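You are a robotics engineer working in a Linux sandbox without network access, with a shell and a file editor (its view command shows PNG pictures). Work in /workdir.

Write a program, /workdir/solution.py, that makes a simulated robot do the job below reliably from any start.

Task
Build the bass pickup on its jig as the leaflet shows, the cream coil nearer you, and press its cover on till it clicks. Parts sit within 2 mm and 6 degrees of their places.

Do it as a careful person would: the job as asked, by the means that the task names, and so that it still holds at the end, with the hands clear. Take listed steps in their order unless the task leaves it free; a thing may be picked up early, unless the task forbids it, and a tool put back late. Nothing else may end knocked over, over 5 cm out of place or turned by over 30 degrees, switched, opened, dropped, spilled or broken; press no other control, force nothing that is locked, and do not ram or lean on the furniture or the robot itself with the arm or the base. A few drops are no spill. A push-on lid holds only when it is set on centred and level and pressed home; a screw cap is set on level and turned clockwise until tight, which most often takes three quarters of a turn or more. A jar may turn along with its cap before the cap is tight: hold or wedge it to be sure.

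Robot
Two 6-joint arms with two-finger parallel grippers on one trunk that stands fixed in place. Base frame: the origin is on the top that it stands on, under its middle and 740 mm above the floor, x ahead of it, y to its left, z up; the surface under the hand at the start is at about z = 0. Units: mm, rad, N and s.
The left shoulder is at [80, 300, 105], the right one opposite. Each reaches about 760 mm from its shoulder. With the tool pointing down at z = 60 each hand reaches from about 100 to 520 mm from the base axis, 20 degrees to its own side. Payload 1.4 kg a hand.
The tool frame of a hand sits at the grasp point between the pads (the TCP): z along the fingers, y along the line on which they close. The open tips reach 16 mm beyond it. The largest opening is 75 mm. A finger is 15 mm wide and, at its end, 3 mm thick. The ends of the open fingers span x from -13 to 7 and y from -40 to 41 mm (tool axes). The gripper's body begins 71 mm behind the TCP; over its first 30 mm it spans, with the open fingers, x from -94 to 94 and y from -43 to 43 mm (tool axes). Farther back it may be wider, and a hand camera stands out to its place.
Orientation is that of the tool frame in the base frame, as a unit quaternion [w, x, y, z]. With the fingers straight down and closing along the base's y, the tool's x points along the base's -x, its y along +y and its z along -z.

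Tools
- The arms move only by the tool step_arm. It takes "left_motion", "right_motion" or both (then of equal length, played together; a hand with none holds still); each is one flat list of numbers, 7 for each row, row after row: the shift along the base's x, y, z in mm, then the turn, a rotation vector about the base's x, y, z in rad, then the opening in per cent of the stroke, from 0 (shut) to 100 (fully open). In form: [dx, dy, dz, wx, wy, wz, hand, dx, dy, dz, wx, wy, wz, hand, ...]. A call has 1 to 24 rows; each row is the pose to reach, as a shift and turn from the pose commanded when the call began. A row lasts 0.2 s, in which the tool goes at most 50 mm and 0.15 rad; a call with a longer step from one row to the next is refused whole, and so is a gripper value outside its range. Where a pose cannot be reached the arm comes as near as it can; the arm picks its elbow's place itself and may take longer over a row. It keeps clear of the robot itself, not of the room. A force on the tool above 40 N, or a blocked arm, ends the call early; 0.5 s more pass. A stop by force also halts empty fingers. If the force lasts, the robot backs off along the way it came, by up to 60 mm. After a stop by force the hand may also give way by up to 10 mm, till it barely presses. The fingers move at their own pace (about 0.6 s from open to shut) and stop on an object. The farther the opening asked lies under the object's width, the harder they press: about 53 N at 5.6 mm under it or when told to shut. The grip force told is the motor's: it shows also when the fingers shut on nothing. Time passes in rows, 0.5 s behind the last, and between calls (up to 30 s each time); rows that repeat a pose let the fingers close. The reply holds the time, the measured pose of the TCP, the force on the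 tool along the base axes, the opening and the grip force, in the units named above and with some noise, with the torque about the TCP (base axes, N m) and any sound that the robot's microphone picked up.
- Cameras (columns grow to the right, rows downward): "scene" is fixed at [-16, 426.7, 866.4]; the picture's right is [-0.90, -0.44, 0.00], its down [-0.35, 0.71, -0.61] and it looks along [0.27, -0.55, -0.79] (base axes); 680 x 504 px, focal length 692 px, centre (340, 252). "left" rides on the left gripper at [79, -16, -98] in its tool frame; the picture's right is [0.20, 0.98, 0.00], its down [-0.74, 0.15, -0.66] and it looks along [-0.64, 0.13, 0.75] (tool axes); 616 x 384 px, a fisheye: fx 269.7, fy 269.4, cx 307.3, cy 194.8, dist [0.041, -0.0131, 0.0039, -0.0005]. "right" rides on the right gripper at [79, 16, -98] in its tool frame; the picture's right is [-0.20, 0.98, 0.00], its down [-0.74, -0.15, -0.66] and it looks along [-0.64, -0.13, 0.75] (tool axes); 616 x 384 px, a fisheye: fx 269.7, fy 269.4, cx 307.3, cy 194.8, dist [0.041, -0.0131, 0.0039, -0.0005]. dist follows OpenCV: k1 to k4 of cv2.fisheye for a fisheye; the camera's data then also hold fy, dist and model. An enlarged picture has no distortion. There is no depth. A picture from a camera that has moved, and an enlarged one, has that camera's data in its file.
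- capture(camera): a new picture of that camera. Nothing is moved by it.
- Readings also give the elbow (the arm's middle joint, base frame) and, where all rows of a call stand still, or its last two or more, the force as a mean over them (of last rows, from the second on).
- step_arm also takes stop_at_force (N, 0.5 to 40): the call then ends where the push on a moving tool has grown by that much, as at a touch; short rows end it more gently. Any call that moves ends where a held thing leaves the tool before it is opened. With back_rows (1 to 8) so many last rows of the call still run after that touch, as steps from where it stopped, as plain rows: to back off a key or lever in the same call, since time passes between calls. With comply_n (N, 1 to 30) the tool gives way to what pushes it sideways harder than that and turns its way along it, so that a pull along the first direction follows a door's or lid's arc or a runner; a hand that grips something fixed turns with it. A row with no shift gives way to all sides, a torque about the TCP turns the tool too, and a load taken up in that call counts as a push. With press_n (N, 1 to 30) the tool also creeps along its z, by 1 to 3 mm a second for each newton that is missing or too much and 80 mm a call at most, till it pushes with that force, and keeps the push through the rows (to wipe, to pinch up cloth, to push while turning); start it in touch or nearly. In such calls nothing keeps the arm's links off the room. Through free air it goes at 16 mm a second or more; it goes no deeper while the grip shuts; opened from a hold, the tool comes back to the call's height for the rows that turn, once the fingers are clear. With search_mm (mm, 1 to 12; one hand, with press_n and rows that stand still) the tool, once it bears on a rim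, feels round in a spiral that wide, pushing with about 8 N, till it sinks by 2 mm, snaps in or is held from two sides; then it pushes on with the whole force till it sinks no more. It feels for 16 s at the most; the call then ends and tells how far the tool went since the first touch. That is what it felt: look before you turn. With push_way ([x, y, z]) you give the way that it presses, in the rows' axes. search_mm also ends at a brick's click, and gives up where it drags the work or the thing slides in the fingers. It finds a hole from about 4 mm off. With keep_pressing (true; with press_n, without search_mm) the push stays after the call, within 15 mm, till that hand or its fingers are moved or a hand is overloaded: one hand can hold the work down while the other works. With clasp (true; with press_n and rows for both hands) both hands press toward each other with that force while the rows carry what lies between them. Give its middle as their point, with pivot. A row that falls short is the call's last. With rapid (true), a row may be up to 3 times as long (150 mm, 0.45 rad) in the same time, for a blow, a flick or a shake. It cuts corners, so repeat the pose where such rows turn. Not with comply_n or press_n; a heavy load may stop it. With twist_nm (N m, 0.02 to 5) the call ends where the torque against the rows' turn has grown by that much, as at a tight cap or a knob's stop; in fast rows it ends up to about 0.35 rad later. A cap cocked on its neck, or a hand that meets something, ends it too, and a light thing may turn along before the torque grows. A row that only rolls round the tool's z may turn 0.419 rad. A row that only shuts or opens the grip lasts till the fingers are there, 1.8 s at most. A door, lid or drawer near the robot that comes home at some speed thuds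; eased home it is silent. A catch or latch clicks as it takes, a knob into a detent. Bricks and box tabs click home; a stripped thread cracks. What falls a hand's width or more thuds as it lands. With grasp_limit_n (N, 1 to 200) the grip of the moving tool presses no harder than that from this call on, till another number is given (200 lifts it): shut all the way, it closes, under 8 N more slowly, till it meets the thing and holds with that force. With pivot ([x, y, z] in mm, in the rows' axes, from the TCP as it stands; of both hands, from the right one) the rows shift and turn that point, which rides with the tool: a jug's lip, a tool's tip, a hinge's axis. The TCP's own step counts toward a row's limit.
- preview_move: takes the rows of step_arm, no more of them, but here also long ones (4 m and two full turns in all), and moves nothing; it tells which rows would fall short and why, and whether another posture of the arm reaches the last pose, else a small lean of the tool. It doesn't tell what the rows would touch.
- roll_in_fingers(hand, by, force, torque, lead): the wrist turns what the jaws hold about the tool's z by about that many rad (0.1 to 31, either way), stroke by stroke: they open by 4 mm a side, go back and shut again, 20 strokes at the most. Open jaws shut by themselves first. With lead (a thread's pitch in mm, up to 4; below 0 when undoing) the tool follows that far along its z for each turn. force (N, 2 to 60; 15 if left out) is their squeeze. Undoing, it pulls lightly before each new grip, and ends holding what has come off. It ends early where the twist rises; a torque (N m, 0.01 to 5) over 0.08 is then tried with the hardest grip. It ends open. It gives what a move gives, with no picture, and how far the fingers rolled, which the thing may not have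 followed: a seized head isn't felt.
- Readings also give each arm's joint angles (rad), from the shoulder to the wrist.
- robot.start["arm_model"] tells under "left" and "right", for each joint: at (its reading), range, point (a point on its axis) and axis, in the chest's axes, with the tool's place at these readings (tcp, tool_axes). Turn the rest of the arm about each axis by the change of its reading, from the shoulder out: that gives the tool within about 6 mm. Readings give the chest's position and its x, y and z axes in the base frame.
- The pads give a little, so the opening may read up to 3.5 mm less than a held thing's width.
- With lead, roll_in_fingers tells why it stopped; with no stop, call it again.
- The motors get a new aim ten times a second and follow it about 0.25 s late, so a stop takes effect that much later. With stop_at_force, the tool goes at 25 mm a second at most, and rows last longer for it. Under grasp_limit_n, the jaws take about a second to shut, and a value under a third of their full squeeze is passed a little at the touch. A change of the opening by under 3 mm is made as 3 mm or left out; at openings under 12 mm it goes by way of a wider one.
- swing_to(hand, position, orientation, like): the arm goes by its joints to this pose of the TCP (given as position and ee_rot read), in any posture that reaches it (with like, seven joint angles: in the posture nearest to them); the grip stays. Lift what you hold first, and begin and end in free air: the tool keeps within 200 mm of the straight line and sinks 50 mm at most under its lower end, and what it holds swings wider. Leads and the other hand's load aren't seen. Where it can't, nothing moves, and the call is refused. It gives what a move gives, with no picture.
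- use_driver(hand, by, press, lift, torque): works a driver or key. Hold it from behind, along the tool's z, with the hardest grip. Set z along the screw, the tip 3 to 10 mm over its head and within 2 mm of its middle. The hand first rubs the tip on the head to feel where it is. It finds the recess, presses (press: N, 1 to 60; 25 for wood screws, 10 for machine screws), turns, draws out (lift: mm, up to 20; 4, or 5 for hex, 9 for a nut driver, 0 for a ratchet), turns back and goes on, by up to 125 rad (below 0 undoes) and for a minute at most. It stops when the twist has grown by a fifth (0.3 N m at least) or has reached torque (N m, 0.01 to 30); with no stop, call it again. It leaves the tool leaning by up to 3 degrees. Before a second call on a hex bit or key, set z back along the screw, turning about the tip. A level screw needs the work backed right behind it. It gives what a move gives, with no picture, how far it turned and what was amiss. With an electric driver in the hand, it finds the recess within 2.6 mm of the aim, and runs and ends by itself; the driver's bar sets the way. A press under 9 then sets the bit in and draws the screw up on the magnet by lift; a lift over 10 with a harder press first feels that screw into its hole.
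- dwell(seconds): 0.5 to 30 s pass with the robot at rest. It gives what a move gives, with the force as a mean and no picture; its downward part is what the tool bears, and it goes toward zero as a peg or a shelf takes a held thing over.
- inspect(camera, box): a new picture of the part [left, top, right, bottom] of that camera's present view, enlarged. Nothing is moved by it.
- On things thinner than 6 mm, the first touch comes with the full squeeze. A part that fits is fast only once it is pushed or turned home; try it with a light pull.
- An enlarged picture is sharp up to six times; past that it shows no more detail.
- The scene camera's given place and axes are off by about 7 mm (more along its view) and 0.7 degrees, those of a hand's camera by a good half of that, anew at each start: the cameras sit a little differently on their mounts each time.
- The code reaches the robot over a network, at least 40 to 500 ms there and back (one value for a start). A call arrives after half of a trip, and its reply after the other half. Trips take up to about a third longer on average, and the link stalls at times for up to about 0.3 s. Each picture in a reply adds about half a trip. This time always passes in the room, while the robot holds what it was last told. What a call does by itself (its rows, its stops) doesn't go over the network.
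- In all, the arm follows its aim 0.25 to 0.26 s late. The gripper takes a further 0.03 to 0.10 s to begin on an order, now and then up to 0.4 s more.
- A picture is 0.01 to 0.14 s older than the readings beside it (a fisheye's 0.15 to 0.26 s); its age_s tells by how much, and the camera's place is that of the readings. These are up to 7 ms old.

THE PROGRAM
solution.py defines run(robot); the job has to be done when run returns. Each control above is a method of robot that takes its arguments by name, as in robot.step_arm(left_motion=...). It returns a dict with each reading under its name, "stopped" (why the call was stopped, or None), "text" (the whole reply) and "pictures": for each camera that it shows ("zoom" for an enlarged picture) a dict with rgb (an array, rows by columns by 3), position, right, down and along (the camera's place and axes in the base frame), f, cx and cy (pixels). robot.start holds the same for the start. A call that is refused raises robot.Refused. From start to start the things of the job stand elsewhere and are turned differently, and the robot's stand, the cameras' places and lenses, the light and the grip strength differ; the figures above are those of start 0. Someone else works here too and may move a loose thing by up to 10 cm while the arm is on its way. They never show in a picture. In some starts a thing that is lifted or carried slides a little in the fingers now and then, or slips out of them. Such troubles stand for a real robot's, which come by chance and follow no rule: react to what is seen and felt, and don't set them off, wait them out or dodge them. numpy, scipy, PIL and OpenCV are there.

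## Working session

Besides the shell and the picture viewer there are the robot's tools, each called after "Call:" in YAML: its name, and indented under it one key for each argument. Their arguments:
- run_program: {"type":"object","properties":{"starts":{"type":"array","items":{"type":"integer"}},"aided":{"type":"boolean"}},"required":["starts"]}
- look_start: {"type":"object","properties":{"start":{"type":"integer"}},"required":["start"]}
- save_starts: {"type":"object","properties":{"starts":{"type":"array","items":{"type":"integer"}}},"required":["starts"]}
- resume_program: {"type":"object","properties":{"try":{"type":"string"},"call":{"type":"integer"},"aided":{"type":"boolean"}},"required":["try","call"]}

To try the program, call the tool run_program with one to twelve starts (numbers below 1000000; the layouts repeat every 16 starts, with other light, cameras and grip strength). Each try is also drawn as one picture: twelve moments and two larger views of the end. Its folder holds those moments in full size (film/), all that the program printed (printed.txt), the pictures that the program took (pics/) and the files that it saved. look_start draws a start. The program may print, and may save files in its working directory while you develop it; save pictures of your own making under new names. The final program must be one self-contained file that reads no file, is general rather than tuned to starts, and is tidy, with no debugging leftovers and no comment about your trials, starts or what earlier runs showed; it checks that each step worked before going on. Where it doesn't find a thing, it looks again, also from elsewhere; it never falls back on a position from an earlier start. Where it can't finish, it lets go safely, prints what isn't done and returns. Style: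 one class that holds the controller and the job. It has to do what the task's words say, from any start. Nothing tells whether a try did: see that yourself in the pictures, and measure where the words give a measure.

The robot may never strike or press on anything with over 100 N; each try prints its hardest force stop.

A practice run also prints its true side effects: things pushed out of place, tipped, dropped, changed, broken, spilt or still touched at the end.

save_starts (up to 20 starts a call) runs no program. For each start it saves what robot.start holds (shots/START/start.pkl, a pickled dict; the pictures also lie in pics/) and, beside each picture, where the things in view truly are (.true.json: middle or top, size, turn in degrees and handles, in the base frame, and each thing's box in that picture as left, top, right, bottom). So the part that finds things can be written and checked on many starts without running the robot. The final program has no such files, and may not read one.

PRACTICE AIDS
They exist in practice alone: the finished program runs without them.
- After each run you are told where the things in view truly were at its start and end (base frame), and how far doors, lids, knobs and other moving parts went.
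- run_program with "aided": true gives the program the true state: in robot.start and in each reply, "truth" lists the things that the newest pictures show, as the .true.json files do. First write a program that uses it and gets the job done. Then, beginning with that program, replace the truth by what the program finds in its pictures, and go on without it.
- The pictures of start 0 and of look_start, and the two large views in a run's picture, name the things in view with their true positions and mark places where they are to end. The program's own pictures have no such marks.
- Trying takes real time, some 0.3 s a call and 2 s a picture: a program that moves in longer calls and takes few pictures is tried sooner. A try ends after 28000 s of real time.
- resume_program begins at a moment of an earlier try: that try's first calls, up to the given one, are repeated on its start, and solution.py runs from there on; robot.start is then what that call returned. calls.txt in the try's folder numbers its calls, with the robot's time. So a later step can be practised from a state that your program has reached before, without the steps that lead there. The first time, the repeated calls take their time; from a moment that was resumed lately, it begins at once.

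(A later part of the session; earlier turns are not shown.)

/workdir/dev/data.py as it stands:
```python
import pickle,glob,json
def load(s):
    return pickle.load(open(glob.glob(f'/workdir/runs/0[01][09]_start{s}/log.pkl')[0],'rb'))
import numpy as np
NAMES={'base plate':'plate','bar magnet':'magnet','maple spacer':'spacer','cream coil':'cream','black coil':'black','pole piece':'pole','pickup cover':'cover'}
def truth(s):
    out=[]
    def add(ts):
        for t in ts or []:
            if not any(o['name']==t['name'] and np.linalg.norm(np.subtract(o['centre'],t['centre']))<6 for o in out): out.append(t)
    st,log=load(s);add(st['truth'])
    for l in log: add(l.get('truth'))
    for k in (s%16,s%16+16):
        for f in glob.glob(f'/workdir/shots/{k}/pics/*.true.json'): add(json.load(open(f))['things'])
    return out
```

```bash
cd /workdir; cat dev/src/h_hand.py
```

```text
    # -------------------------------------------------------------------- handling

    def approach(self, part, seat, grasps):
        """Brings the open hand over a part; gives the hand's pose for the grasp in the part's frame."""
        for _ in range(3):
            self.rise()
            pick = self.plan_pick(part, seat, grasps)
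            grip, over, self.opening = inv(pick.grasp), pick.over, pick.gap
            self.tried.append(pick.hand)
            upright = self.raised(shift(*pick.hand[:3, 3]) @ turn(heading(over @ DOWN)) @ DOWN, CRUISE)
            self.travel(upright if lies(part.pose) and upright is not None and self.route(upright) else over)
            if self.track(part, self.look(), rough=True):
                if norm(offset(self.hand, over)[3:]) > 0.2:
                    self.travel(over)
                return grip
            self.tried.pop()
        raise self.Setback(f"the {part.kind} does not stay in one place")

    def feel_top(self, part, grip):
        """Touches a part with the shut fingers, corrects its distance and tells how much higher it lay."""
        top = apply(part.pose, (0, 0, KINDS[part.kind].top))
        sight = (self.hand @ self.mount)[:3, 3] - top
        R = (part.pose @ grip)[:3, :3]
        hand = frame(R, top - R @ [np.clip(-60 * R[2, 0], -5.6, 5.6), 0, 0.2])
        opening, self.opening = self.opening, 0
        self.glide(shift(z=4) @ hand, 2.5)
        higher = self.touch_down(2) - hand[2, 3]
        self.note("felt", higher, self.reading["right_wrist_force"])  #D
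        self.glide(shift(z=7) @ self.hand, 4)
        self.set_opening(opening)
        if higher > 4.5 or top[2] + higher < KINDS[part.kind].top - 6:
            self.lose(part)
            raise self.Setback(f"the {part.kind} was not felt where it was seen")
        part.pose = shift(*sight * higher / sight[2]) @ part.pose
        return higher

    def reach_down(self, part, hand):
        """Lowers the open fingers beside a part; the joints stick and slip, so it may take several goes."""
        under, over = KINDS[part.kind].band
        self.glide(lifted(hand, 6), 6, stop_at_force=9)
        for _ in range(7):
            self.glide(hand, 4, stop_at_force=9)
            miss = self.hand[:3, 3] - hand[:3, 3]
            self.note("down", miss, self.reading["right_wrist_force"])  #D
            if norm(miss[:2]) < 2 and -under < miss[2] < over or miss[2] > 6:
                break
            if miss[2] > 0 and self.reading["right_wrist_force"][2] > 6:
                break
        if miss[2] > over + 1.2:
            raise self.Blocked(f"the fingers did not get down beside the {part.kind}")

    def pick(self, part, seat, grasps=None):
        """Takes hold of a part, with one of the given grasps or with one that suits its seat."""
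        kind = KINDS[part.kind]
        grip = self.approach(part, seat, grasps)
        self.glide(lifted(part.pose @ grip, min(kind.top - kind.grip, 8) + 7), 15)
        if lies(part.pose):
            self.reach_down(part, shift(z=2) @ part.pose @ grip)
            self.touch_down(2)
            self.note("bench", self.hand[2, 3] - (part.pose @ grip)[2, 3])  #D
            part.pose = shift(z=self.hand[2, 3] + 0.35 - (part.pose @ grip)[2, 3]) @ part.pose
        else:
            view = self.look(CLOSE)
            if not self.track(part, view, rough=False):
                raise self.Setback(f"the {part.kind} has moved")
            if kind.top - kind.grip < 5 and abs(self.feel_top(part, grip)) > 2.5:
                part.pose = self.track_part(view, part, rough=False, felt=True).pose
            self.reach_down(part, part.pose @ grip)
        self.close_on(part, span(part, inv(grip)))

    def close_on(self, part, width):
        """Shuts the fingers, which centre a part and square it up between them."""
        kind = KINDS[part.kind]
        self.set_opening(0, grasp_limit_n=kind.squeeze)
        self.note("grip", self.gap, self.reading["right_grip_force"])  #D
        if not width - 3.8 < self.gap < width + 0.7:
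            self.set_opening(width + 12)
            self.lose(part)
            raise self.Blocked(f"the fingers did not close on the {part.kind}")
        part.grasp = seen = inv(self.hand) @ part.pose
        if width == kind.width:
            middle = apply(seen, (0, 0, kind.grip))
            pitch = np.degrees(np.arctan2(-seen[0, 2], -seen[2, 2]))
            part.grasp = shift(middle[0], 0, middle[2]) @ DOWN @ turn(0, pitch) @ shift(z=-kind.grip)
        self.note("grasp", offset(part.grasp, seen) * [1, 1, 1, 57, 57, 57])  #D
        self.held, part.home = part, self.hand
        self.take_in(self.reading)

    def aim(self, host, local):
        """From a new picture, the pose that the held part has to reach."""
        view = self.look(WIDE if host is self.jig else CLOSE)
        self.sight_held(view)
        drift = self.sight_build(view)
        if host is self.jig:
            return drift @ host.pose @ local
        view.camera = inv(drift) @ view.camera
        return drift @ self.fit(view, host, spread(0.25, 0.05, 0.05, 0.25), 2).pose @ local

    def line_up(self, host, local):
        """Brings the held part to just over its seat, and gives that seat."""
        part, kind = self.held, KINDS[self.held.kind]
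        ends = corners(*kind.blocks[0][3:5], 0, 0)
        for look in range(4):
            seat = self.aim(host, local)
            above = part.pose[2, 3] - seat[2, 3]
            miss = np.abs(apply(shift(z=-above) @ part.pose, ends) - apply(seat, ends)).max()
            self.note("aim", offset(seat, part.pose) * [1, 1, 1, 57, 57, 57], miss)  #D
            if look == 3 or miss < 0.5 * look + (0.9 if part.kind == "pole" else 0.4) and above < kind.lead + 7:
                return seat
            self.glide(shift(z=kind.lead + 4.5) @ seat @ inv(part.grasp), 12, shake=True)

    def feel_jig(self, hand, point):
        """Gives the level at which the hand truly has a pose over the jig, where it bears with `point`.

        It is felt on the free strip of the jig's top, which the arm's errors shift alike.
        """
        x, y, _ = apply(inv(self.jig.pose), point)
        way = apply(self.jig.pose, (x, np.copysign(39, y), JIG)) - point
        start = self.hand
        self.glide(shift(*way[:2]) @ start)
        self.glide(shift(*way) @ shift(z=6) @ hand, 12, shake=True)
        level = self.touch_down() - way[2]
        self.note("jig", level - hand[2, 3])  #D
        self.glide(shift(*way[:2]) @ start, 12)
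        self.glide(start)
        return level

    def stands_at(self, level):
        """Corrects how the held part hangs in the fingers, knowing the level that it stands on."""
        part, kind = self.held, KINDS[self.held.kind]
        sight = (self.hand @ self.mount)[:3, 3] - apply(part.pose, (-kind.blocks[0][3], 0, kind.top))
        self.note("stands", level - part.pose[2, 3])  #D
        part.pose = shift(*sight * (level - part.pose[2, 3]) / sight[2]) @ part.pose
        part.grasp = inv(self.hand) @ part.pose

    def wiggle(self, host, local, radius, caught):
        """Circles and twists the held part under a light push till it drops in; gives its height over the seat."""
        part, kind = self.held, KINDS[self.held.kind]
        seat = self.line_up(host, local)
        self.glide(shift(z=kind.lead + 1) @ seat @ inv(part.grasp), 2.5)
        if part.kind == "pole":
            self.touch_down()
            self.note("plain", part.pose[2, 3] - seat[2, 3], caught)  #D
            if part.pose[2, 3] - seat[2, 3] >= caught:
                self.play([self.pose_at(self.q)] * 2, press_n=4, search_mm=2 + radius, push_way=[0, 0, -1])
        else:
            flat, k = frame(self.hand[:3, :3].T), np.arange(24)
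            sizes = radius * np.clip(np.minimum(k - 1, 11 - k / 2) / 4, 0, 1)
            circle = np.c_[np.cos(k), np.sin(k), np.sin(1.6 * k) / 2] * sizes[:, None]
            self.bear_down(2 + radius / 3, [flat @ shift(x, y) @ turn(yaw) @ inv(flat) for x, y, yaw in circle])
        self.note("at", offset(seat, part.pose) * [1, 1, 1, 57, 57, 57], self.reading["right_wrist_force"])  #D
        height = part.pose[2, 3] - seat[2, 3]
        if part.kind == "pole" and caught < height < kind.lead + 4:
            self.stands_at(seat[2, 3] + kind.lead)
        return height

    def tip_in(self, host, local, radius):
        """Feeds one end of a held bar into its bracket, then lowers the other while it sways."""
        part = self.held

        def posture(along, across, yaw, tip):
            return shift(along - 34, across) @ turn(yaw, -tip) @ shift(34)

        entry, moves = posture(3.5, 0, 0, 3.5), []
        self.line_up(host, local @ entry)
        self.touch_down(2.5)
        for k in range(72):
            sway = np.sin(k * np.pi / 4)
            moves.append(posture(np.interp(k, (0, 20, 62, 69), (3.5, -4, -3, 0)),
                                 sway * (2.5 + 0.6 * radius) * np.interp(k, (26, 33), (1, 0)),
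                                 sway * (0.5 + radius) * np.interp(k, (30, 34, 60, 69), (0, 1, 1, 0)),
                                 np.interp(k, (28, 34, 62), (3.5, 2, 0))))
        self.bear_down(2, [part.grasp @ inv(entry) @ move @ inv(part.grasp) for move in moves])

    def insert(self, part, host, local, caught):
        """Works the held part into its seat till it is less than `caught` above it."""
        for radius in (2, 2.5, 3.5, 2.5):
            if part.kind in BARS:
                seat = host.pose @ local
                floor = self.feel_jig(seat @ inv(part.grasp), seat[:3, 3])
                self.tip_in(host, local, radius)
                height = self.touch_down() - floor
            else:
                height = self.wiggle(host, local, radius, caught)
            self.note("HEIGHT", height, caught, self.reading["right_wrist_force"])  #D
            if height < caught:
                return
            self.glide(shift(z=18 if part.kind in BARS else 6) @ self.hand, 5)
        raise self.Setback(f"the {part.kind} does not go into its seat")

    def place(self, part, host, local):
        """Carries the held part to its seat and lets it go there; one that slips over its seat may be in it."""
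        kind = KINDS[part.kind]
        self.rise()
        self.sight_held(self.look(CLOSE))
        plan = self.plan_release(part, part.grasp, host.pose @ local)
        if not plan:
            raise self.Setback(f"the {part.kind} cannot be brought to its seat as it is held")
        _, hand, pose, lift = plan
        self.travel(shift(z=max(kind.lead + 12, CRUISE - pose[2, 3])) @ hand)
        caught = min(kind.caught, lift + 5) if part.kind == "pole" else kind.caught
        try:
            self.insert(part, host, inv(host.pose) @ pose, caught)
        except self.Setback as setback:
            if self.held or norm(self.hand[:2, 3] - hand[:2, 3]) > 10:
                raise
            self.note("SETBACK at seat", setback)  #D
            self.things.append(part)
        self.let_go(part)

    def let_go(self, part):
        """Opens the fingers and draws them off upward, along their faces."""
        self.held = None
        self.set_opening(max(span(part, part.grasp) + 6, 12.5))
        across = self.hand[:3, 1]
        self.glide(shift(*22 * ((0, 0, 1) - across[2] * across)) @ self.hand, 6)

    def put_down(self, hand):
        """Lowers the held part toward this pose of the hand till it rests, and lets it go."""
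        over = self.raised(hand, max(CRUISE - hand[2, 3], 20))
        self.travel(shift(z=20) @ hand if over is None else over)
        self.glide(shift(z=6) @ hand, 10, stop_at_force=9)
        self.touch_down(2)
        self.let_go(self.held)

    def set_aside(self, part, attitude, grasps):
        """Sets the held part down where there is room for these grasps."""
        spot = self.free_spot(part, attitude, [part.grasp] + grasps)
        self.note("aside", spot[:3, 3], heading(spot))  #D
        self.put_down(spot @ inv(part.grasp))
        part.pose = spot

    def make_room(self, pole, seat, anyway):
        """Moves a lying pole into the open, by its sides or its ends, unless it can be set upright from where it is."""
        pick = next(self.ranked_picks(pole, seat), None)
        if pick is None or pick.cost > 36 or anyway:
            ends = [(end_grasp(tilt, beside), 2 + abs(beside) / 2)
                    for tilt, beside in ((0, 0), (0, 3), (0, 5.5), (20, -2), (20, -4.5), (39, -2), (39, -3.5))]
            self.pick(pole, None, [(lying_grasp(90, 12), 0)] + ends)
            self.set_aside(pole, shift(z=4.75) @ turn(0, -90) @ shift(z=-12), [lying_grasp(55)])

    def drag_clear(self, part):
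        """Presses the shut fingers on a part that they cannot get around, and drags it toward open ground."""
        x, y, z = KINDS[part.kind].blocks[0][3:6]
        tops = [(inv(shift(z=2 * z + 2) @ turn(yaw, -tilt) @ DOWN), 0) for yaw, tilt in product((0, 90), TILTS[:4])]
        grip = self.approach(part, None, tops)
        sides, margins = (apply(part.pose, patch(np.linspace(-x, x, 15), (-w, w), z + 1)) for w in (y, y + 9))

        def hindrance(way):
            passed = sides + np.linspace(0.2, 1, 5)[:, None, None] * way
            return (np.maximum(-self.clearance(passed, part), 0).sum() + 5 * np.sum(self.inland(sides + way) < 5)
                    + np.sum(self.clearance(margins + way, part) < 0) + norm(way) / 15
                    + 100 * (self.hover(shift(*way) @ part.pose @ grip) is None))

        way = min((length * turn(yaw)[:3, 0] for length in (15, 30, 45) for yaw in range(0, 360, 30)), key=hindrance)
        self.note("drag", way, hindrance(way), hindrance(0 * way))  #D
        self.set_opening(0)
        self.glide(shift(z=4) @ part.pose @ grip, 8)
        self.touch_down()
        start = self.hand
        self.bear_down(5, [inv(start) @ shift(*way * min(k / 20, 1)) @ start for k in range(24)])
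        part.pose = shift(*self.hand[:2, 3] - start[:2, 3]) @ part.pose
        self.glide(shift(z=15) @ self.hand, 6)

    def topple(self, part):
        """Sets a held part that stands on its side down aslant, so that it falls flat."""
        kind = KINDS[part.kind]
        aslant = turn(0, 0, 45) @ shift(y=kind.width / 2)
        self.set_aside(part, aslant, [])
        part.pose = part.pose @ inv(aslant) @ shift(y=-kind.top / 2)

    def turn_over(self, spacer):
        """Rolls a held spacer that lies on its side a quarter turn, holding it by its ends."""
        first, last = (inv(shift(0, -1, 3.6) @ turn(90, -tilt) @ DOWN) for tilt in (-30, 42))
        spacer.kind = "spacer" + TIPPED
        self.set_aside(spacer, np.eye(4), [first, last])
        self.pick(spacer, None, [(first, 0)])
        spot = spacer.pose
        self.put_down(spot @ inv(last))
        spacer.pose = spot

    def take(self, part, seat, stuck):
        """Gets a part into the fingers the right way up; one that is `stuck` has withstood the usual grasps."""
        if lies(part.pose):
            self.make_room(part, seat, stuck)
        elif stuck and part.kind == "plate":
            part.kind += BY_POSTS
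        elif stuck and part.kind != "pole":
            self.drag_clear(part)
        for _ in range(3):
            tipped = part.kind.endswith(TIPPED)
            self.pick(part, None if tipped else seat)
            if plain(part.kind) == "spacer" and self.gap > ON_ITS_SIDE:
                self.turn_over(part)
            elif not tipped:
                return
            elif plain(part.kind) == "spacer":
                self.put_down(part.home)
            else:
                self.topple(part)
            part.kind = plain(part.kind)
        raise self.Setback(f"the {part.kind} does not stay the right way up")

    def press(self, part, seat, force, spots):
        """Pushes with the shut fingers on spots along a part; gives its height over the seat as felt then."""
        top = apply(seat, (0, 0, KINDS[part.kind].top))
        above = max(part.pose[2, 3] - seat[2, 3], 0)
        options = [(tilt, shift(*top) @ turn(heading(self.jig.pose) + yaw, -tilt) @ DOWN)
                   for yaw in (180, 0) for tilt in (0, 10)]
        plan = self.best_reachable(options, 20)
        if not plan:
            raise self.Setback(f"the {part.kind} cannot be reached to press it")
        self.set_opening(0)
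        self.travel(shift(z=above + 20) @ plan[1])
        heights = []
        for x in spots:
            aside = shift(*x * seat[:3, 0])
            hand = aside @ plan[1]
            self.glide(shift(z=above + 20) @ hand)
            level = self.feel_jig(hand, apply(aside, top))
            self.glide(shift(z=above + 6) @ hand, 8, shake=True)
            self.touch_down()
            self.bear_down(force, [np.eye(4)] * 12)
            self.note("press", force, offset(hand, self.hand)[:3], self.reading["right_wrist_force"])  #D
            heights.append(self.touch_down() - level)
            self.note("FELT", heights[-1])  #D
            self.glide(shift(z=20) @ self.hand, 8)
        return max(heights)

    def snap_on(self, cover, seat):
        """Presses the cover in its middle, and then toward its ends, till it clicks."""
        for spot in (0, -19, 19, 0):
            if not self.clicked:
                self.press(cover, seat, 30, [spot])

    def seat_views(self, part, seat):
        """Pictures of a part that was let go, from where the hand is and, unless it is a pole, from its side."""
        views = [self.look(CLOSE)]
        if part.kind != "pole":
            over = shift(*seat[:2, 3], max(self.hand[2, 3], CRUISE))
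            sides = [over @ turn(heading(seat) + yaw) @ DOWN for yaw in (90, -90, 60, -60, 120, -120)]
            side = next((side for side in sides if self.within_reach(side) and self.route(side)), None)
            if side is not None:
                self.travel(side)
                views.append(self.look(CLOSE))
        for view in views:
            view.camera = inv(self.sight_build(view)) @ view.camera
        return views

    def seat_error(self, part, seat):
        """Looks at a part that was let go: how well it shows, and how far it is beside and over its seat."""
        kind, views, fits = KINDS[part.kind], self.seat_views(part, seat), []
        for x, z in product((0, -2, 2) if part.kind in BARS else (0,), np.linspace(0, min(kind.lead, 12), 4)):
            part.pose = seat @ shift(x, 0, z)
            if part.kind == "pole":
                fit = self.fit(views[0], part, spread(0.25, 2, 0.3, 0.1), 4)
                part.pose, shares = fit.pose, [fit.share]
            else:
                self.locate(part, views, spread(1.5, 1.5, 1, 1.5), 4, 0.2)
                self.locate(part, views, spread(1, 1, 1, 1), 3, 0.2)
                shares = self.locate(part, views, spread(0.15, 0.15, 0.2, 0.15), 2, 0.2)
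            fits.append((np.mean(shares or [0]) - 0.004 * z, part.pose))
        share, part.pose = max(fits, key=lambda fit: fit[0])
        ends = corners(*kind.blocks[0][3:5], 0, 0)
        miss = np.abs(apply(inv(seat) @ part.pose, ends) - ends)
        self.note("SEAT", offset(seat, part.pose) * [1, 1, 1, 57, 57, 57], miss[:, :2].max(), miss[:, 2].max(), [f[0] for f in fits])  #D
        return share, miss[:, :2].max(), miss[:, 2].max()

    # --------------------------------------------------------------------- the job

    def settle(self, part, seat):
        """Makes sure that a part that was let go is home; where the picture leaves doubt, a push tells."""
        share, across, height = self.seat_error(part, seat)
        if share < 0.6 and part.kind != "pole":
            self.lose(part)
            raise self.Setback(f"the {part.kind} does not show in its seat")
        if across > 2.5:
            home = False
        elif part.kind == "cover":
            self.snap_on(part, seat)
            home = self.clicked
        elif share < 0.6 or across > 1.1 or height > 1.3:
            height = self.press(part, seat, 8, (-27, 27) if part.kind in BARS else (0,))
            if height < -1.8:
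                self.lose(part)
                raise self.Setback(f"the {part.kind} is not felt in its seat")
            home = height < KINDS[part.kind].proud
            if part.kind == "pole":
                part.pose = shift(z=height) @ seat
        else:
            home = True
        if not home:
            part.rating, part.misses = np.inf, 0
            raise self.Setback(f"the {part.kind} is not home")
        if across < 1.1 and part.kind != "pole":
            seat = shift(*part.pose[:2, 3], seat[2, 3]) @ turn(heading(part.pose))
        part.pose, part.built = seat, True

    def build(self, kind, host, local):
        """Takes a part of this kind to its place on the host, trying again after setbacks."""
        self.tried, self.clicked, seat, blocked = [], False, host.pose @ local, 0
        for _ in range(15):
            try:
                if self.held:
                    self.put_down(self.held.home)
                part = self.choose(kind)
                self.note("==", part.kind, part.pose[:3, 3], lean(part.pose), self.reading["t"])  #D
                part.misses += 1
                stuck, blocked = blocked > 1, blocked % 2
                self.take(part, seat, stuck)
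                self.place(part, host, local)
                part.kind = kind
                return self.settle(part, seat)
            except self.troubles as setback:
                blocked += isinstance(setback, self.Blocked)
                print(f"Trying again: {setback}.")
                self.note("SETBACK", setback, traceback.format_exc()[-500:] * (not isinstance(setback, self.Setback)))  #D
        raise self.Setback(f"the {kind} could not be put in its place")

    def prepare(self):
        """Finds the jig, calibrates the arm on it and maps the parts."""
        self.park_left_arm()
        for aside in (0, 12, -8):
            try:
                self.survey(aside)
                self.find_jig()
                self.calibrate()
                return self.find_parts()
            except self.troubles as setback:
                print(f"Looking again: {setback}.")
                self.note("SETBACK", setback, traceback.format_exc()[-500:] * (not isinstance(setback, self.Setback)))  #D
        raise self.Setback("the bench could not be surveyed")

    def withdraw(self):
        """Sets down what the hand still holds and takes the hand clear of the work."""
        if self.held:
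            self.put_down(self.held.home)
        self.rise()
        self.glide(shift(z=30) @ self.hand)

    def run(self):
        steps = list(STEPS)
        try:
            self.prepare()
            while steps:
                kind, host, local = steps[0]
                self.build(kind, self.parts(host, built=True)[0], local)
                steps.pop(0)
            print("The pickup is built and its cover has clicked home.")
        except Exception as setback:
            self.note("STOP", traceback.format_exc()[-500:])  #D
            print(f"Stopped: {setback}. Not fitted: {', '.join(kind for kind, _, _ in steps)}.")
        try:
            self.withdraw()
        except self.troubles as setback:
            print(f"The hand is not clear of the work: {setback}.")
```

```bash
cd /workdir; cat dev/src/z_dev.py dev/hook_drop.py dev/hook_plain.py dev/d5.py dev/d6.py dev/ed.py dev/build.py dev/n.sh
```

```text
import sys, pickle, time, traceback, os
sys.path.insert(0, '/workdir/dev')
np.set_printoptions(precision=2, suppress=True, linewidth=200)


class Counter:
    def __init__(s, r): s.r = r; s.n = 0; s.start = r.start; s.Refused = r.Refused
    def __getattr__(s, k):
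        f = getattr(s.r, k)
        def g(**kw):
            s.n += 1
            return f(**kw)
        return g


class Dev(PickupBuilder):
    def __init__(s, robot):
        s.rec = []; s.out = open('notes.txt', 'w'); s.npic = 0
        super().__init__(Counter(robot))
    def note(s, *a):
        f = lambda x: '%.2f' % x if isinstance(x, (float, np.floating)) else str(np.round(x, 2)) if isinstance(x, (np.ndarray, list)) else str(x)
        print('%d' % s.robot.n, *map(f, a), file=s.out, flush=True)
    def odd(s, options):
        ex = [l for l in s.reading['text'].split('\n') if not l.startswith(('t:', 'left_', 'right_', 'chest', 'right joints allow', 'left joints allow'))]
        if ex or s.reading['stopped']: s.note('!!', s.reading['stopped'], ' / '.join(ex)[:400])
    def seen(s, view):
        view.n = s.robot.n
        s.rec.append(dict(n=view.n, q=view.q, gap=view.gap, camera=view.camera, f=view.f, centre=view.centre, fits=[], held=s.held.kind if s.held else None,
                          things=[(t.kind, t.pose, t.built) for t in s.things]))
    def fitted(s, view, part, fit, edges=None):
        for r in s.rec[::-1]:
            if r['n'] == view.n:
                r['fits'].append((part.kind if part else 'build', view.camera, part.pose if part else None, fit.pose, fit.share, fit.count,
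                                  (edges if part is None else s.open_edges(view, part)).astype(np.float32))); break
        if view.n == s.robot.n and VERBOSE: s.note("  fit", part.kind if part else 'build', fit.share, fit.count, *([offset(part.pose, fit.pose) * [1, 1, 1, 57, 57, 57]] if part else []))
    def save(s):
        pickle.dump(dict(rec=s.rec, errors=s.errors, mount=s.mount, jig=s.jig and s.jig.pose, start={k: v for k, v in s.robot.start.items()},
                         things=[(t.kind, t.pose, t.built) for t in s.things], wood=s.wood, borders=s.borders), open('log.pkl', 'wb'))
    @classmethod
    def resumed(cls, robot, run, call):
        import glob
        L = pickle.load(open(glob.glob('/workdir/runs/' + run.replace('_', '_start'))[0] + '/log.pkl', 'rb'))
        now = robot.start; robot.start = L['start']; s = cls(robot); s.robot.n = call
        s.errors, s.mount = L['errors'], L['mount']
        for k in ('wood',):
            if L.get(k) is not None: setattr(s, k, L[k])
        if isinstance(L.get('borders'), list): s.borders = L['borders']
        r = [r for r in L['rec'] if r['n'] <= call][-1]
        s.things = [new_thing(k, p) for k, p, _ in r['things']]
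        for t, (_, _, b) in zip(s.things, r['things']): t.built = b; t.rating = 0.5
        s.jig = s.parts('jig', True)[0]; s.body = s.parts('trunk') + s.parts('shoulder')
        F = sorted(glob.glob(glob.glob('/workdir/runs/' + run.replace('_', '_start'))[0] + '/pics/*_zoom.png'), key=lambda f: int(os.path.basename(f).split('_')[0]))
        V = []
        for f, x in list(zip(F, L['rec']))[:len(SURVEY)]:
            v = Record(rgb=cv2.GaussianBlur(cv2.imread(f)[:, :, ::-1].astype(np.float32), (0, 0), .6), f=x['f'], centre=x['centre'], mask=np.zeros((616, 616), np.uint8), q=x['q'], gap=x['gap'], n=x['n']); s.set_camera(v); V.append(v)
        s.first = Record(views=V, things=[new_thing(k, p) for k, p, _ in next(x for x in L['rec'] if len(x['things']) > 8)['things']])
        if 'right_ee_rot' not in now: now = robot.dwell(seconds=0.5)
        s.take_in(now); s.opening = 0 if r['held'] else s.gap
        if r['held']:
            hand = s.pose_at(r['q'] + s.errors)
            s.held = min(s.parts(r['held']), key=lambda t: norm(t.pose[:3, 3] - hand[:3, 3]))
            s.held.grasp = inv(hand) @ s.held.pose; s.held.home = None; s.take_in(now)
        return s


RESUME = None; VERBOSE = False
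exec(open('/workdir/dev/hook.py').read())


def run(robot):
    d = Hook.resumed(robot, *RESUME) if RESUME else Hook(robot)
    try:
        d.run()
    except Exception:
        print(traceback.format_exc()[-500:]); d.note(traceback.format_exc()[-600:])
    d.note('END t', d.reading['t']); d.save()
NAMES={'base plate':'plate','bar magnet':'magnet','maple spacer':'spacer','cream coil':'cream coil','black coil':'black coil','pole piece':'pole','pickup cover':'cover','pickup parts board':'mat'}
class Hook(Dev):
    """practice harness: lets parts fall during the carry to test the recovery"""
    def __init__(s,robot):
        s.fuse=None; s.true={}; s.dropped=None; s.surveys=0
        s.rng=np.random.default_rng(int('0'+''.join(c for c in os.getcwd().split('start')[-1] if c.isdigit()))+SEED)
        s.left={k:int(s.rng.random()<p)*n for k,p,n in PLAN}
        super().__init__(robot)
    def place(s,part,host,local):
        k=plain(part.kind); s.fuse=None
        if s.left.get(k) and (k!='pole' or s.rng.random()<0.6):
            s.left[k]-=1; s.fuse=int(s.rng.integers(2,12))
        try: return super().place(part,host,local)
        finally: s.fuse=None
    def play(s,poses,**o):
        if s.held and s.fuse is not None:
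            if s.fuse>=len(poses)-1 and not o: s.fuse-=len(poses)-1
            elif o: s.fuse=None
            else:
                k=s.fuse; s.fuse=None; part=s.held
                P=(poses[:k+2]+poses[:k+2][-1:]*3)[:24]
                rows=np.array(s.rows(s.pose_at(s.q),P)).reshape(-1,7)
                s.opening=min(75,span(part,part.grasp)+8)
                rows[min(k,22):,6]=s.opening/0.75
                s.take_in(s.robot.step_arm(right_motion=rows.ravel().tolist()))
                s.note('DROP',part.kind,part.pose[:3,3],s.reading['text'].count('thud'))
                s.dropped=plain(part.kind); s.surveys=0; s.true={}
                s.reading['text']+=' left the tool'; s.check_grip()
        return super().play(poses,**o)
    def look(s,box=WIDE):
        r=s.robot.inspect(camera="right",box=box)
        for t in r.get('truth',[]):
            if t['name'] in NAMES: s.true[(NAMES[t['name']],)+tuple(np.round(np.array(t['centre'][:2])/6))]=t
        view=make_view(r["pictures"]["zoom"]); view.q,view.gap=s.q,s.gap; s.set_camera(view); s.seen(view)
        return view
    def survey(s,aside=0):
        s.true={}; super().survey(aside)
    def find_parts(s,thorough=False):
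        super().find_parts(thorough)
        if s.dropped:
            if s.dropped=='pole': s.note('TRUE pole',*['%d,%d,%d'%tuple(t['centre']) for k,t in s.true.items() if k[0]=='pole' and abs(t['centre'][2]-32)>1.2])
            for k,t in s.true.items():
                if k[0]==s.dropped!='pole': s.note('TRUE',k[0],np.array(t['centre']),np.array(t['foot_top_z']),t['yaw'])
            s.surveys+=1
            if s.surveys>4: raise RuntimeError('harness: too many surveys')
    def build(s,*a):
        if a[0]=='pole' and len(s.parts('pole',True))>=POLES: return
        try:
            r=super().build(*a); s.surveys=0; return r
        finally: s.save()
SEED=1; POLES=8
PLAN=[('plate',.5,1),('magnet',.9,1),('spacer',.8,2),('black coil',.6,1),('cream coil',.6,1),('pole',1,3),('cover',.5,1)]
NAMES={'base plate':'plate','bar magnet':'magnet','maple spacer':'spacer','cream coil':'cream coil','black coil':'black coil','pole piece':'pole','pickup cover':'cover','pickup parts board':'mat'}
class Hook(Dev):
    def build(s,*a):
        try: return super().build(*a)
        finally: s.save()
exec(open('/workdir/dev/sim.py').read())
import time,warnings;warnings.simplefilter('ignore')
for a in sys.argv[1:]:
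    run,call,kind=a.split(':');call=int(call)
    b=surveyed(run,call);t=time.time()
    b.first=Record(views=b.first,things=[new_thing(k,p) for k,p,_ in next(x for x in b.L['rec'] if len(x['things'])>8)['things']])
    b.lost=[new_thing(kind,shift(z=500))];b.note=lambda *a:Dev.note(b,*a)
    b.things=[x for x in b.things if x.built or plain(x.kind)!=kind]
    print(a,[l.strip() for l in open(glob.glob('/workdir/runs/'+run.replace('_','_start'))[0]+'/notes.txt') if l.startswith('%d TRUE'%call)][:2])
    for p in b.find_loose(kind,False)[:int(os.environ.get('N',4))]:
        print('   ',p.kind,apply(p.pose,KINDS[p.kind].blocks[0][:3]).round(),'lean %.0f rating %.2f'%(lean(p.pose),p.rating))
    print('    t',round(time.time()-t))
exec(open('/workdir/dev/sim.py').read())
import time,warnings;warnings.simplefilter('ignore')
# first surveys of finished runs: compare the map with the one the run made
for run in sys.argv[1:]:
    b=mapped(run);b.views=[b.view(i) for i in range(len(SURVEY))];b.note=lambda *a:None
    old=[new_thing(k,p) for k,p,_ in next(x for x in b.L['rec'] if len(x['things'])>8)['things']]
    b.things=[t for t in b.things if t.kind in('jig','bench','trunk','shoulder')];t=time.time();b.find_parts();o=[]
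    for p in b.things:
        if p.kind in('jig','bench','trunk','shoulder','mat'): continue
        m=[q for q in old if same_part(p,q)]
        if not m: o.append('NEW %s %d,%d,%d %.2f'%(p.kind,*p.pose[:3,3],p.rating))
        elif p.kind!='pole':
            d=min(norm(offset(p.pose@turn(a),m[0].pose)*[1,1,1,40,40,40]) for a in(0,180))
            if d>1.5: o.append('%s %.1f z%.1f/%.1f l%.1f/%.1f'%(p.kind,d,p.pose[2,3],m[0].pose[2,3],lean(p.pose),lean(m[0].pose)))
    print(run,round(time.time()-t),len(b.things),len(old),o,flush=True)
import re
def rd(f): return open('/workdir/dev/src/'+f.replace('.py','')+'.py').read()
def wr(f,s): open('/workdir/dev/src/'+f.replace('.py','')+'.py','w').write(s)
def sub(f,a,b):
    s=rd(f);assert s.count(a)==1,(f,s.count(a),a);wr(f,s.replace(a,b))
def meth(f,name,new):
    """replace the method/function `name` by the text `new`"""
    s=rd(f);m=re.search(r'^( *)def %s\(.*?(?=^\1def |^\1# ---|^\1@|^ {0,3}\S|\Z)'%name if 0 else r'^( *)def %s\('%name,s,flags=re.M);assert m,name
    ind=m.group(1);e=re.compile(r'^(?= {0,%d}\S)'%len(ind),flags=re.M).search(s,s.index('\n',m.start())+1)
    end=e.start() if e else len(s);old=s[m.start():end];tail=old[len(old.rstrip('\n')):]
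    wr(f,s[:m.start()]+(new.strip('\n')+tail if new.strip() else '')+s[end:])
import sys,glob,re
mode=sys.argv[1] if len(sys.argv)>1 else 'dev'
F=sorted(glob.glob('/workdir/dev/src/[a-y]_*.py'));s=''.join(open(f).read() for f in F)
if mode=='dev': s+=open('/workdir/dev/src/z_dev.py').read().replace("exec(open('/workdir/dev/hook.py').read())",open('/workdir/dev/hook.py').read())
else: s=''.join(l for l in s.splitlines(True) if not l.rstrip().endswith('#D'))+'\n\ndef run(robot):\n    PickupBuilder(robot).run()\n'
open(sys.argv[2] if len(sys.argv)>2 else '/workdir/solution.py','w').write(s);compile(s,'solution','exec');print(mode,s.count('\n'),'lines')
#!/bin/bash
# brief notes of a run
grep -E "==|SETBACK|!!|aside|STOP|END|DROP|TRUE|drag|SEAT|FELT|cal |plan|HEIGHT" runs/$1/notes.txt | grep -v "force on the tool changed" | sed -E 's/\[[^]]*\]$//; s/ +/ /g' | cut -c1-${2:-150}
```

```bash
cd /workdir; cat dev/sim.py dev/show.py; N=5 python3 dev/d5.py 038_46:274:spacer 038_46:366:spacer "038_45:626:cream coil" 2>&1 | cut -c1-220
```

```text
# offline helpers: a builder without a robot
import sys,os,subprocess,glob,json;sys.path.insert(0,'/workdir/dev')
subprocess.run(['python3','/workdir/dev/build.py','dev','/tmp/sol_dev.py'],stdout=subprocess.DEVNULL);exec(compile(open('/tmp/sol_dev.py').read(),'/tmp/sol_dev.py','exec'))
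import data
os.chdir('/tmp')
class Fake:
    Refused=Exception
    def __init__(s,st): s.start=st
def offline(st):
    b=Hook(Fake(st));b.out=sys.stdout;return b
TR=pickle.load(open('/workdir/dev/truth.pkl','rb'))
def old_builder(s):
    """builder with the old survey logs, calibrated"""
    st,log=data.load(s);b=offline(st);b.note=lambda *a:None;b.fitted=lambda *a:None;b.all=[];b.fviews=[]
    for l in log:
        if l.get('kind') in('survey','cal','finger'):
            b.take_in(l['reading']);v=make_view(l['pic']);v.q,v.gap,v.n=b.q,b.gap,-1;b.set_camera(v);(b.fviews if l['kind']=='finger' else b.all).append(v)
    b.views=b.all[:9];return b
def run_builder(run):
    run=glob.glob('/workdir/runs/'+run.replace('_','_start'))[0];L=pickle.load(open(run+'/log.pkl','rb'));b=offline(L['start']);b.note=lambda *a:None;b.fitted=lambda *a:None
    F=sorted(glob.glob(f'{run}/pics/*_zoom.png'),key=lambda f:int(os.path.basename(f).split('_')[0]));b.L=L
    def view(i):
        r=L['rec'][i];v=Record(rgb=cv2.GaussianBlur(cv2.imread(F[i])[:,:,::-1].astype(np.float32),(0,0),.6),f=r['f'],centre=r['centre'],mask=np.zeros((616,616),np.uint8),q=r['q'],gap=r['gap'],n=r['n']);b.set_camera(v);return v
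    b.view=view;k=[i for i,r in enumerate(L['rec']) if r['f']>500][0];b.all=[view(i) for i in range(k)];b.fviews=[view(i) for i in range(k,k+3)];b.views=b.all[:len(SURVEY)];return b
def recal(b):
    it=iter(b.all[len(b.views):]);fv=iter(b.fviews if len(b.fviews)==3 else [b.fviews[k] for k in(4,1,0)]);n=[len(b.all)-len(b.views)]
    def look(box=WIDE):
        v=next(fv) if box==FINGERS else next(it);b.gap=v.gap;return v
    def wr(p):
        n[0]-=1;return n[0]>=0
    b.look=look;b.travel=lambda p:None;b.set_opening=lambda w:None;b.within_reach=wr;b.find_jig();b.calibrate()
    for k in('look','travel','set_opening','within_reach'): del b.__dict__[k]
    return b
def true_things(s):
    out=[]
    for t in TR[32+s%16]:
        if t['name'] in NAMES:
            k=NAMES[t['name']];c=np.array(t['centre']);P=shift(c[0],c[1],t['foot_top_z'][0])@turn(t['yaw'])
            if k=='pole' and c[2]<6: P=shift(c[0],c[1],4.75)@turn(t['yaw'],90)@shift(z=-12)
            out.append(new_thing(k,P))
    return out
def report(b,s):
    T=true_things(s);mid=lambda t:apply(t.pose,(0,0,12 if t.kind=='pole' else 0));o=[]
    d=np.median([mid(b.parts(k)[0])-mid([t for t in T if t.kind==k][0]) for k in('magnet','cover','mat') if b.parts(k)],0)*[1,1,0]
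    ok=lambda p,t:p.kind==t.kind and norm((mid(p)-mid(t)-d)[:2])<15
    for t in T:
        m=[p for p in b.things if ok(p,t)]
        if not m: o.append('MISS %s %d,%d'%(t.kind,*t.pose[:2,3]))
        elif t.kind=='pole' and abs(mid(m[0])[2]-mid(t)[2])>3: o.append('LEVEL %d,%d'%(*t.pose[:2,3],))
    o+=['false %s %d,%d,%d:%.2f'%(p.kind,*mid(p),p.rating) for p in b.things[4:] if not any(ok(p,t) for t in T)]
    print(s,s%16,*['%s %.2f'%(k[:3],min(p.rating for p in b.parts(k))) for k in('plate','cover','black coil','cream coil','magnet','spacer') if b.parts(k)],'pole',np.array([p.rating for p in b.parts('pole') if any(ok(p,t) for t in T)][-3:]),*o,flush=True)
def mapped(run,call=None):
    b=run_builder(run);L=b.L;b.errors,b.mount=L['errors'],L['mount']
    T=L['things'] if call is None else [r for r in L['rec'] if r['n']<=call][-1]['things']
    b.things=[new_thing(k,p) for k,p,_ in T]
    for t,(k,p,bu) in zip(b.things,T): t.built=bu
    b.borders,b.wood=L.get('borders') if isinstance(L.get('borders'),list) else [],L.get('wood')
    b.jig=b.parts('jig',True)[0];b.note=print;b.set_opening=lambda *a,**k:None;b.robot.r.preview_move=lambda **k:{'text':'ok'}
    b.q=b.solve(shift(*b.jig.pose[:2,3],80)@DOWN);b.hand=b.pose_at(b.q+b.errors);return b
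def surveyed(run,call):
    """the builder as it was just before find_parts at this call"""
    b=mapped(run,call);R=b.L['rec'];k=max(i for i,r in enumerate(R) if r['n']<=call)
    b.first=[b.view(i) for i in range(len(SURVEY))];b.views=[b.view(i) for i in range(k-len(SURVEY)+1,k+1)];b.note=lambda *a:None
    return b
# show.py RUN n[:x0,y0,x1,y1] ... [-raw] [-sSIZE]  -> v/s.png
import sys,glob,pickle,json,os
exec(''.join(open(f'/workdir/dev/src/{n}.py').read() for n in('a_head','b_model','c_vision')))
def picfile(run,n): return sorted(glob.glob(f'{run}/pics/*_zoom.png'),key=lambda f:int(os.path.basename(f).split('_')[0]))[n]
def tile(run,arg,size,raw,L):
    n,_,box=arg.partition(':');i=max(k for k,r in enumerate(L['rec']) if r['n']<=int(n));r=L['rec'][i];im=cv2.imread(picfile(run,i))
    b=[int(x) for x in box.split(',')] if box else [0,0,616,616];k=size/(b[2]-b[0])
    im=cv2.resize(im[b[1]:b[3],b[0]:b[2]],None,fx=k,fy=k,interpolation=cv2.INTER_CUBIC if k>1 else cv2.INTER_AREA);best={}
    for f in r['fits']:
        if f[0] not in best or f[4]>best[f[0]][4]: best[f[0]]=f
    hand=None
    for kind,cam,p0,p1,share,count,E in ([] if raw else best.values()):
        v=Record(camera=cam,f=r['f'],centre=r['centre'],mask=np.zeros((616,616),np.uint8));v.mask=masked(v,[apply(cam@inv(L['mount']),x) for x in hand_bodies(r['gap'])])
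        for p in visible_edges(v,p1,E.astype(float),v.mask)[2]: cv2.circle(im,tuple(np.rint(((p+.5-b[:2])*k-.5)*16).astype(int)),14,(0,255,0) if kind=='build' else (0,0,255),-1,cv2.LINE_AA,4)
    cv2.putText(im,os.path.basename(run)[-7:]+' %d '%r['n']+' '.join('%s %.2f'%(k[:5],f[4]) for k,f in best.items()),(3,14),0,.45,(0,255,255),1);return cv2.resize(im,(size,size))
if __name__=='__main__':
    raw='-raw' in sys.argv;size=int(([a[2:] for a in sys.argv if a.startswith('-s')]+[400])[0]);T=[];box=''
    for a in sys.argv[1:]:
        if a.startswith('-b'): box=':'+a[2:] if a[2:] else ''
        elif a.startswith('-'): pass
        elif '_' in a: run=glob.glob('/workdir/runs/'+a.replace('_','_start'))[0];L=pickle.load(open(run+'/log.pkl','rb'))
        else: T.append(tile(run,a if ':' in a else a+box,size,raw,L))
    w=min(len(T),1600//size);T+=[T[0]*0]*(-len(T)%w);cv2.imwrite('/workdir/v/s.png',np.vstack([np.hstack(T[i:i+w]) for i in range(0,len(T),w)]))
038_46:274:spacer ['274 TRUE spacer [ 387. -100.   18.] [15. 21.] -90.00', '274 TRUE spacer [ 209. -133.   28.] [20. 35.] -62.00']
0   doubts spacer [380.61 -93.63  29.64] 0.57 0.05 True True
0   doubts spacer [385.39 -99.39  16.7 ] 0.53 0.09 False False
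0   doubts spacer [ 211.59 -127.19   38.52] 0.43 0.22 True True
0   doubts spacer [ 376.09 -106.34   24.61] 0.41 0.67 False False
0   doubts spacer [336.07 207.96  49.95] 0.32 0.01 True True
0   doubts spacer [354.67 325.85  26.81] 0.30 0.04 True False
0   doubts spacer on its side [ 387.76 -102.21   11.45] 0.53 0.10 False False
0   doubts spacer on its side [ 376.14 -106.23   25.48] 0.45 0.67 False False
0   doubts spacer on its side [350.9  188.85   6.34] 0.40 0.49 False False
0   doubts spacer on its side [392.28 -96.04   6.28] 0.39 0.37 False False
0   doubts spacer on its side [264.79 167.84  30.03] 0.35 0.05 True False
0   doubts spacer on its side [ 286.66 -243.95   26.12] 0.34 0.05 True True
0   doubts spacer on its side [336.45 210.34  48.9 ] 0.33 0.12 True True
0   doubts spacer on its side [359.43 365.86   1.19] 0.31 0.20 True False
    spacer on its side [ 388. -102.   14.] lean 2 rating 0.53
    spacer on its side [392. -96.   9.] lean 1 rating 0.39
    spacer on its side [ 376. -106.   28.] lean 3 rating 0.27
    spacer on its side [351. 189.   9.] lean 0 rating 0.24
    spacer on its side [359. 366.   4.] lean 2 rating 0.19
    t 20
038_46:366:spacer ['366 TRUE spacer [ 237. -133.   23.] [20. 26.] -90.00', '366 TRUE spacer [ 208. -133.   28.] [20. 35.] -63.00']
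0   doubts spacer [ 231.74 -140.52   33.24] 0.47 0.40 False False
0   doubts spacer [ 210.71 -126.73   39.94] 0.45 0.63 False False
0   doubts spacer [ 234.22 -124.85   21.98] 0.40 0.42 False False
0   doubts spacer [ 378.01 -197.05   12.35] 0.36 0.03 True True
0   doubts spacer [264.33 230.95  28.44] 0.34 0.22 True True
0   doubts spacer [ 284.87 -243.62   26.37] 0.31 0.05 True True
0   doubts spacer [348.64 289.85  48.16] 0.30 0.04 True True
0   doubts spacer [336.46 207.36  50.01] 0.30 0.06 True True
0   doubts spacer on its side [354.11 189.29   5.05] 0.40 0.14 True False
0   doubts spacer on its side [363.39 367.96   0.52] 0.36 0.17 True False
0   doubts spacer on its side [ 288.01 -244.62   24.07] 0.33 0.05 True True
0   doubts spacer on its side [ 229.35 -142.77   36.47] 0.32 0.19 True False
0   doubts spacer on its side [349.12 307.36  37.03] 0.32 0.06 True True
0   doubts spacer on its side [336.84 209.96  48.8 ] 0.30 0.14 True True
    spacer [ 232. -140.   36.] lean 4 rating 0.47
    spacer [ 234. -125.   25.] lean 1 rating 0.40
    spacer [ 211. -127.   43.] lean 5 rating 0.27
    spacer on its side [354. 189.   8.] lean 3 rating 0.24
    spacer on its side [363. 368.   3.] lean 1 rating 0.22
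    t 19
038_45:626:cream coil ['626 TRUE spacer [ 248. -133.   23.] [20. 26.] 90.00', '626 TRUE spacer [ 287. -133.   23.] [20. 26.] -90.00']
    cream coil on its side [ 215. -127.   15.] lean 1 rating 0.22
    cream coil on its side [ 215. -143.   15.] lean 1 rating 0.21
    cream coil [ 227. -141.   35.] lean 3 rating 0.19
    cream coil on its side [328. 129.   1.] lean 1 rating 0.19
    cream coil on its side [ 214. -157.   15.] lean 1 rating 0.17
    t 22
```

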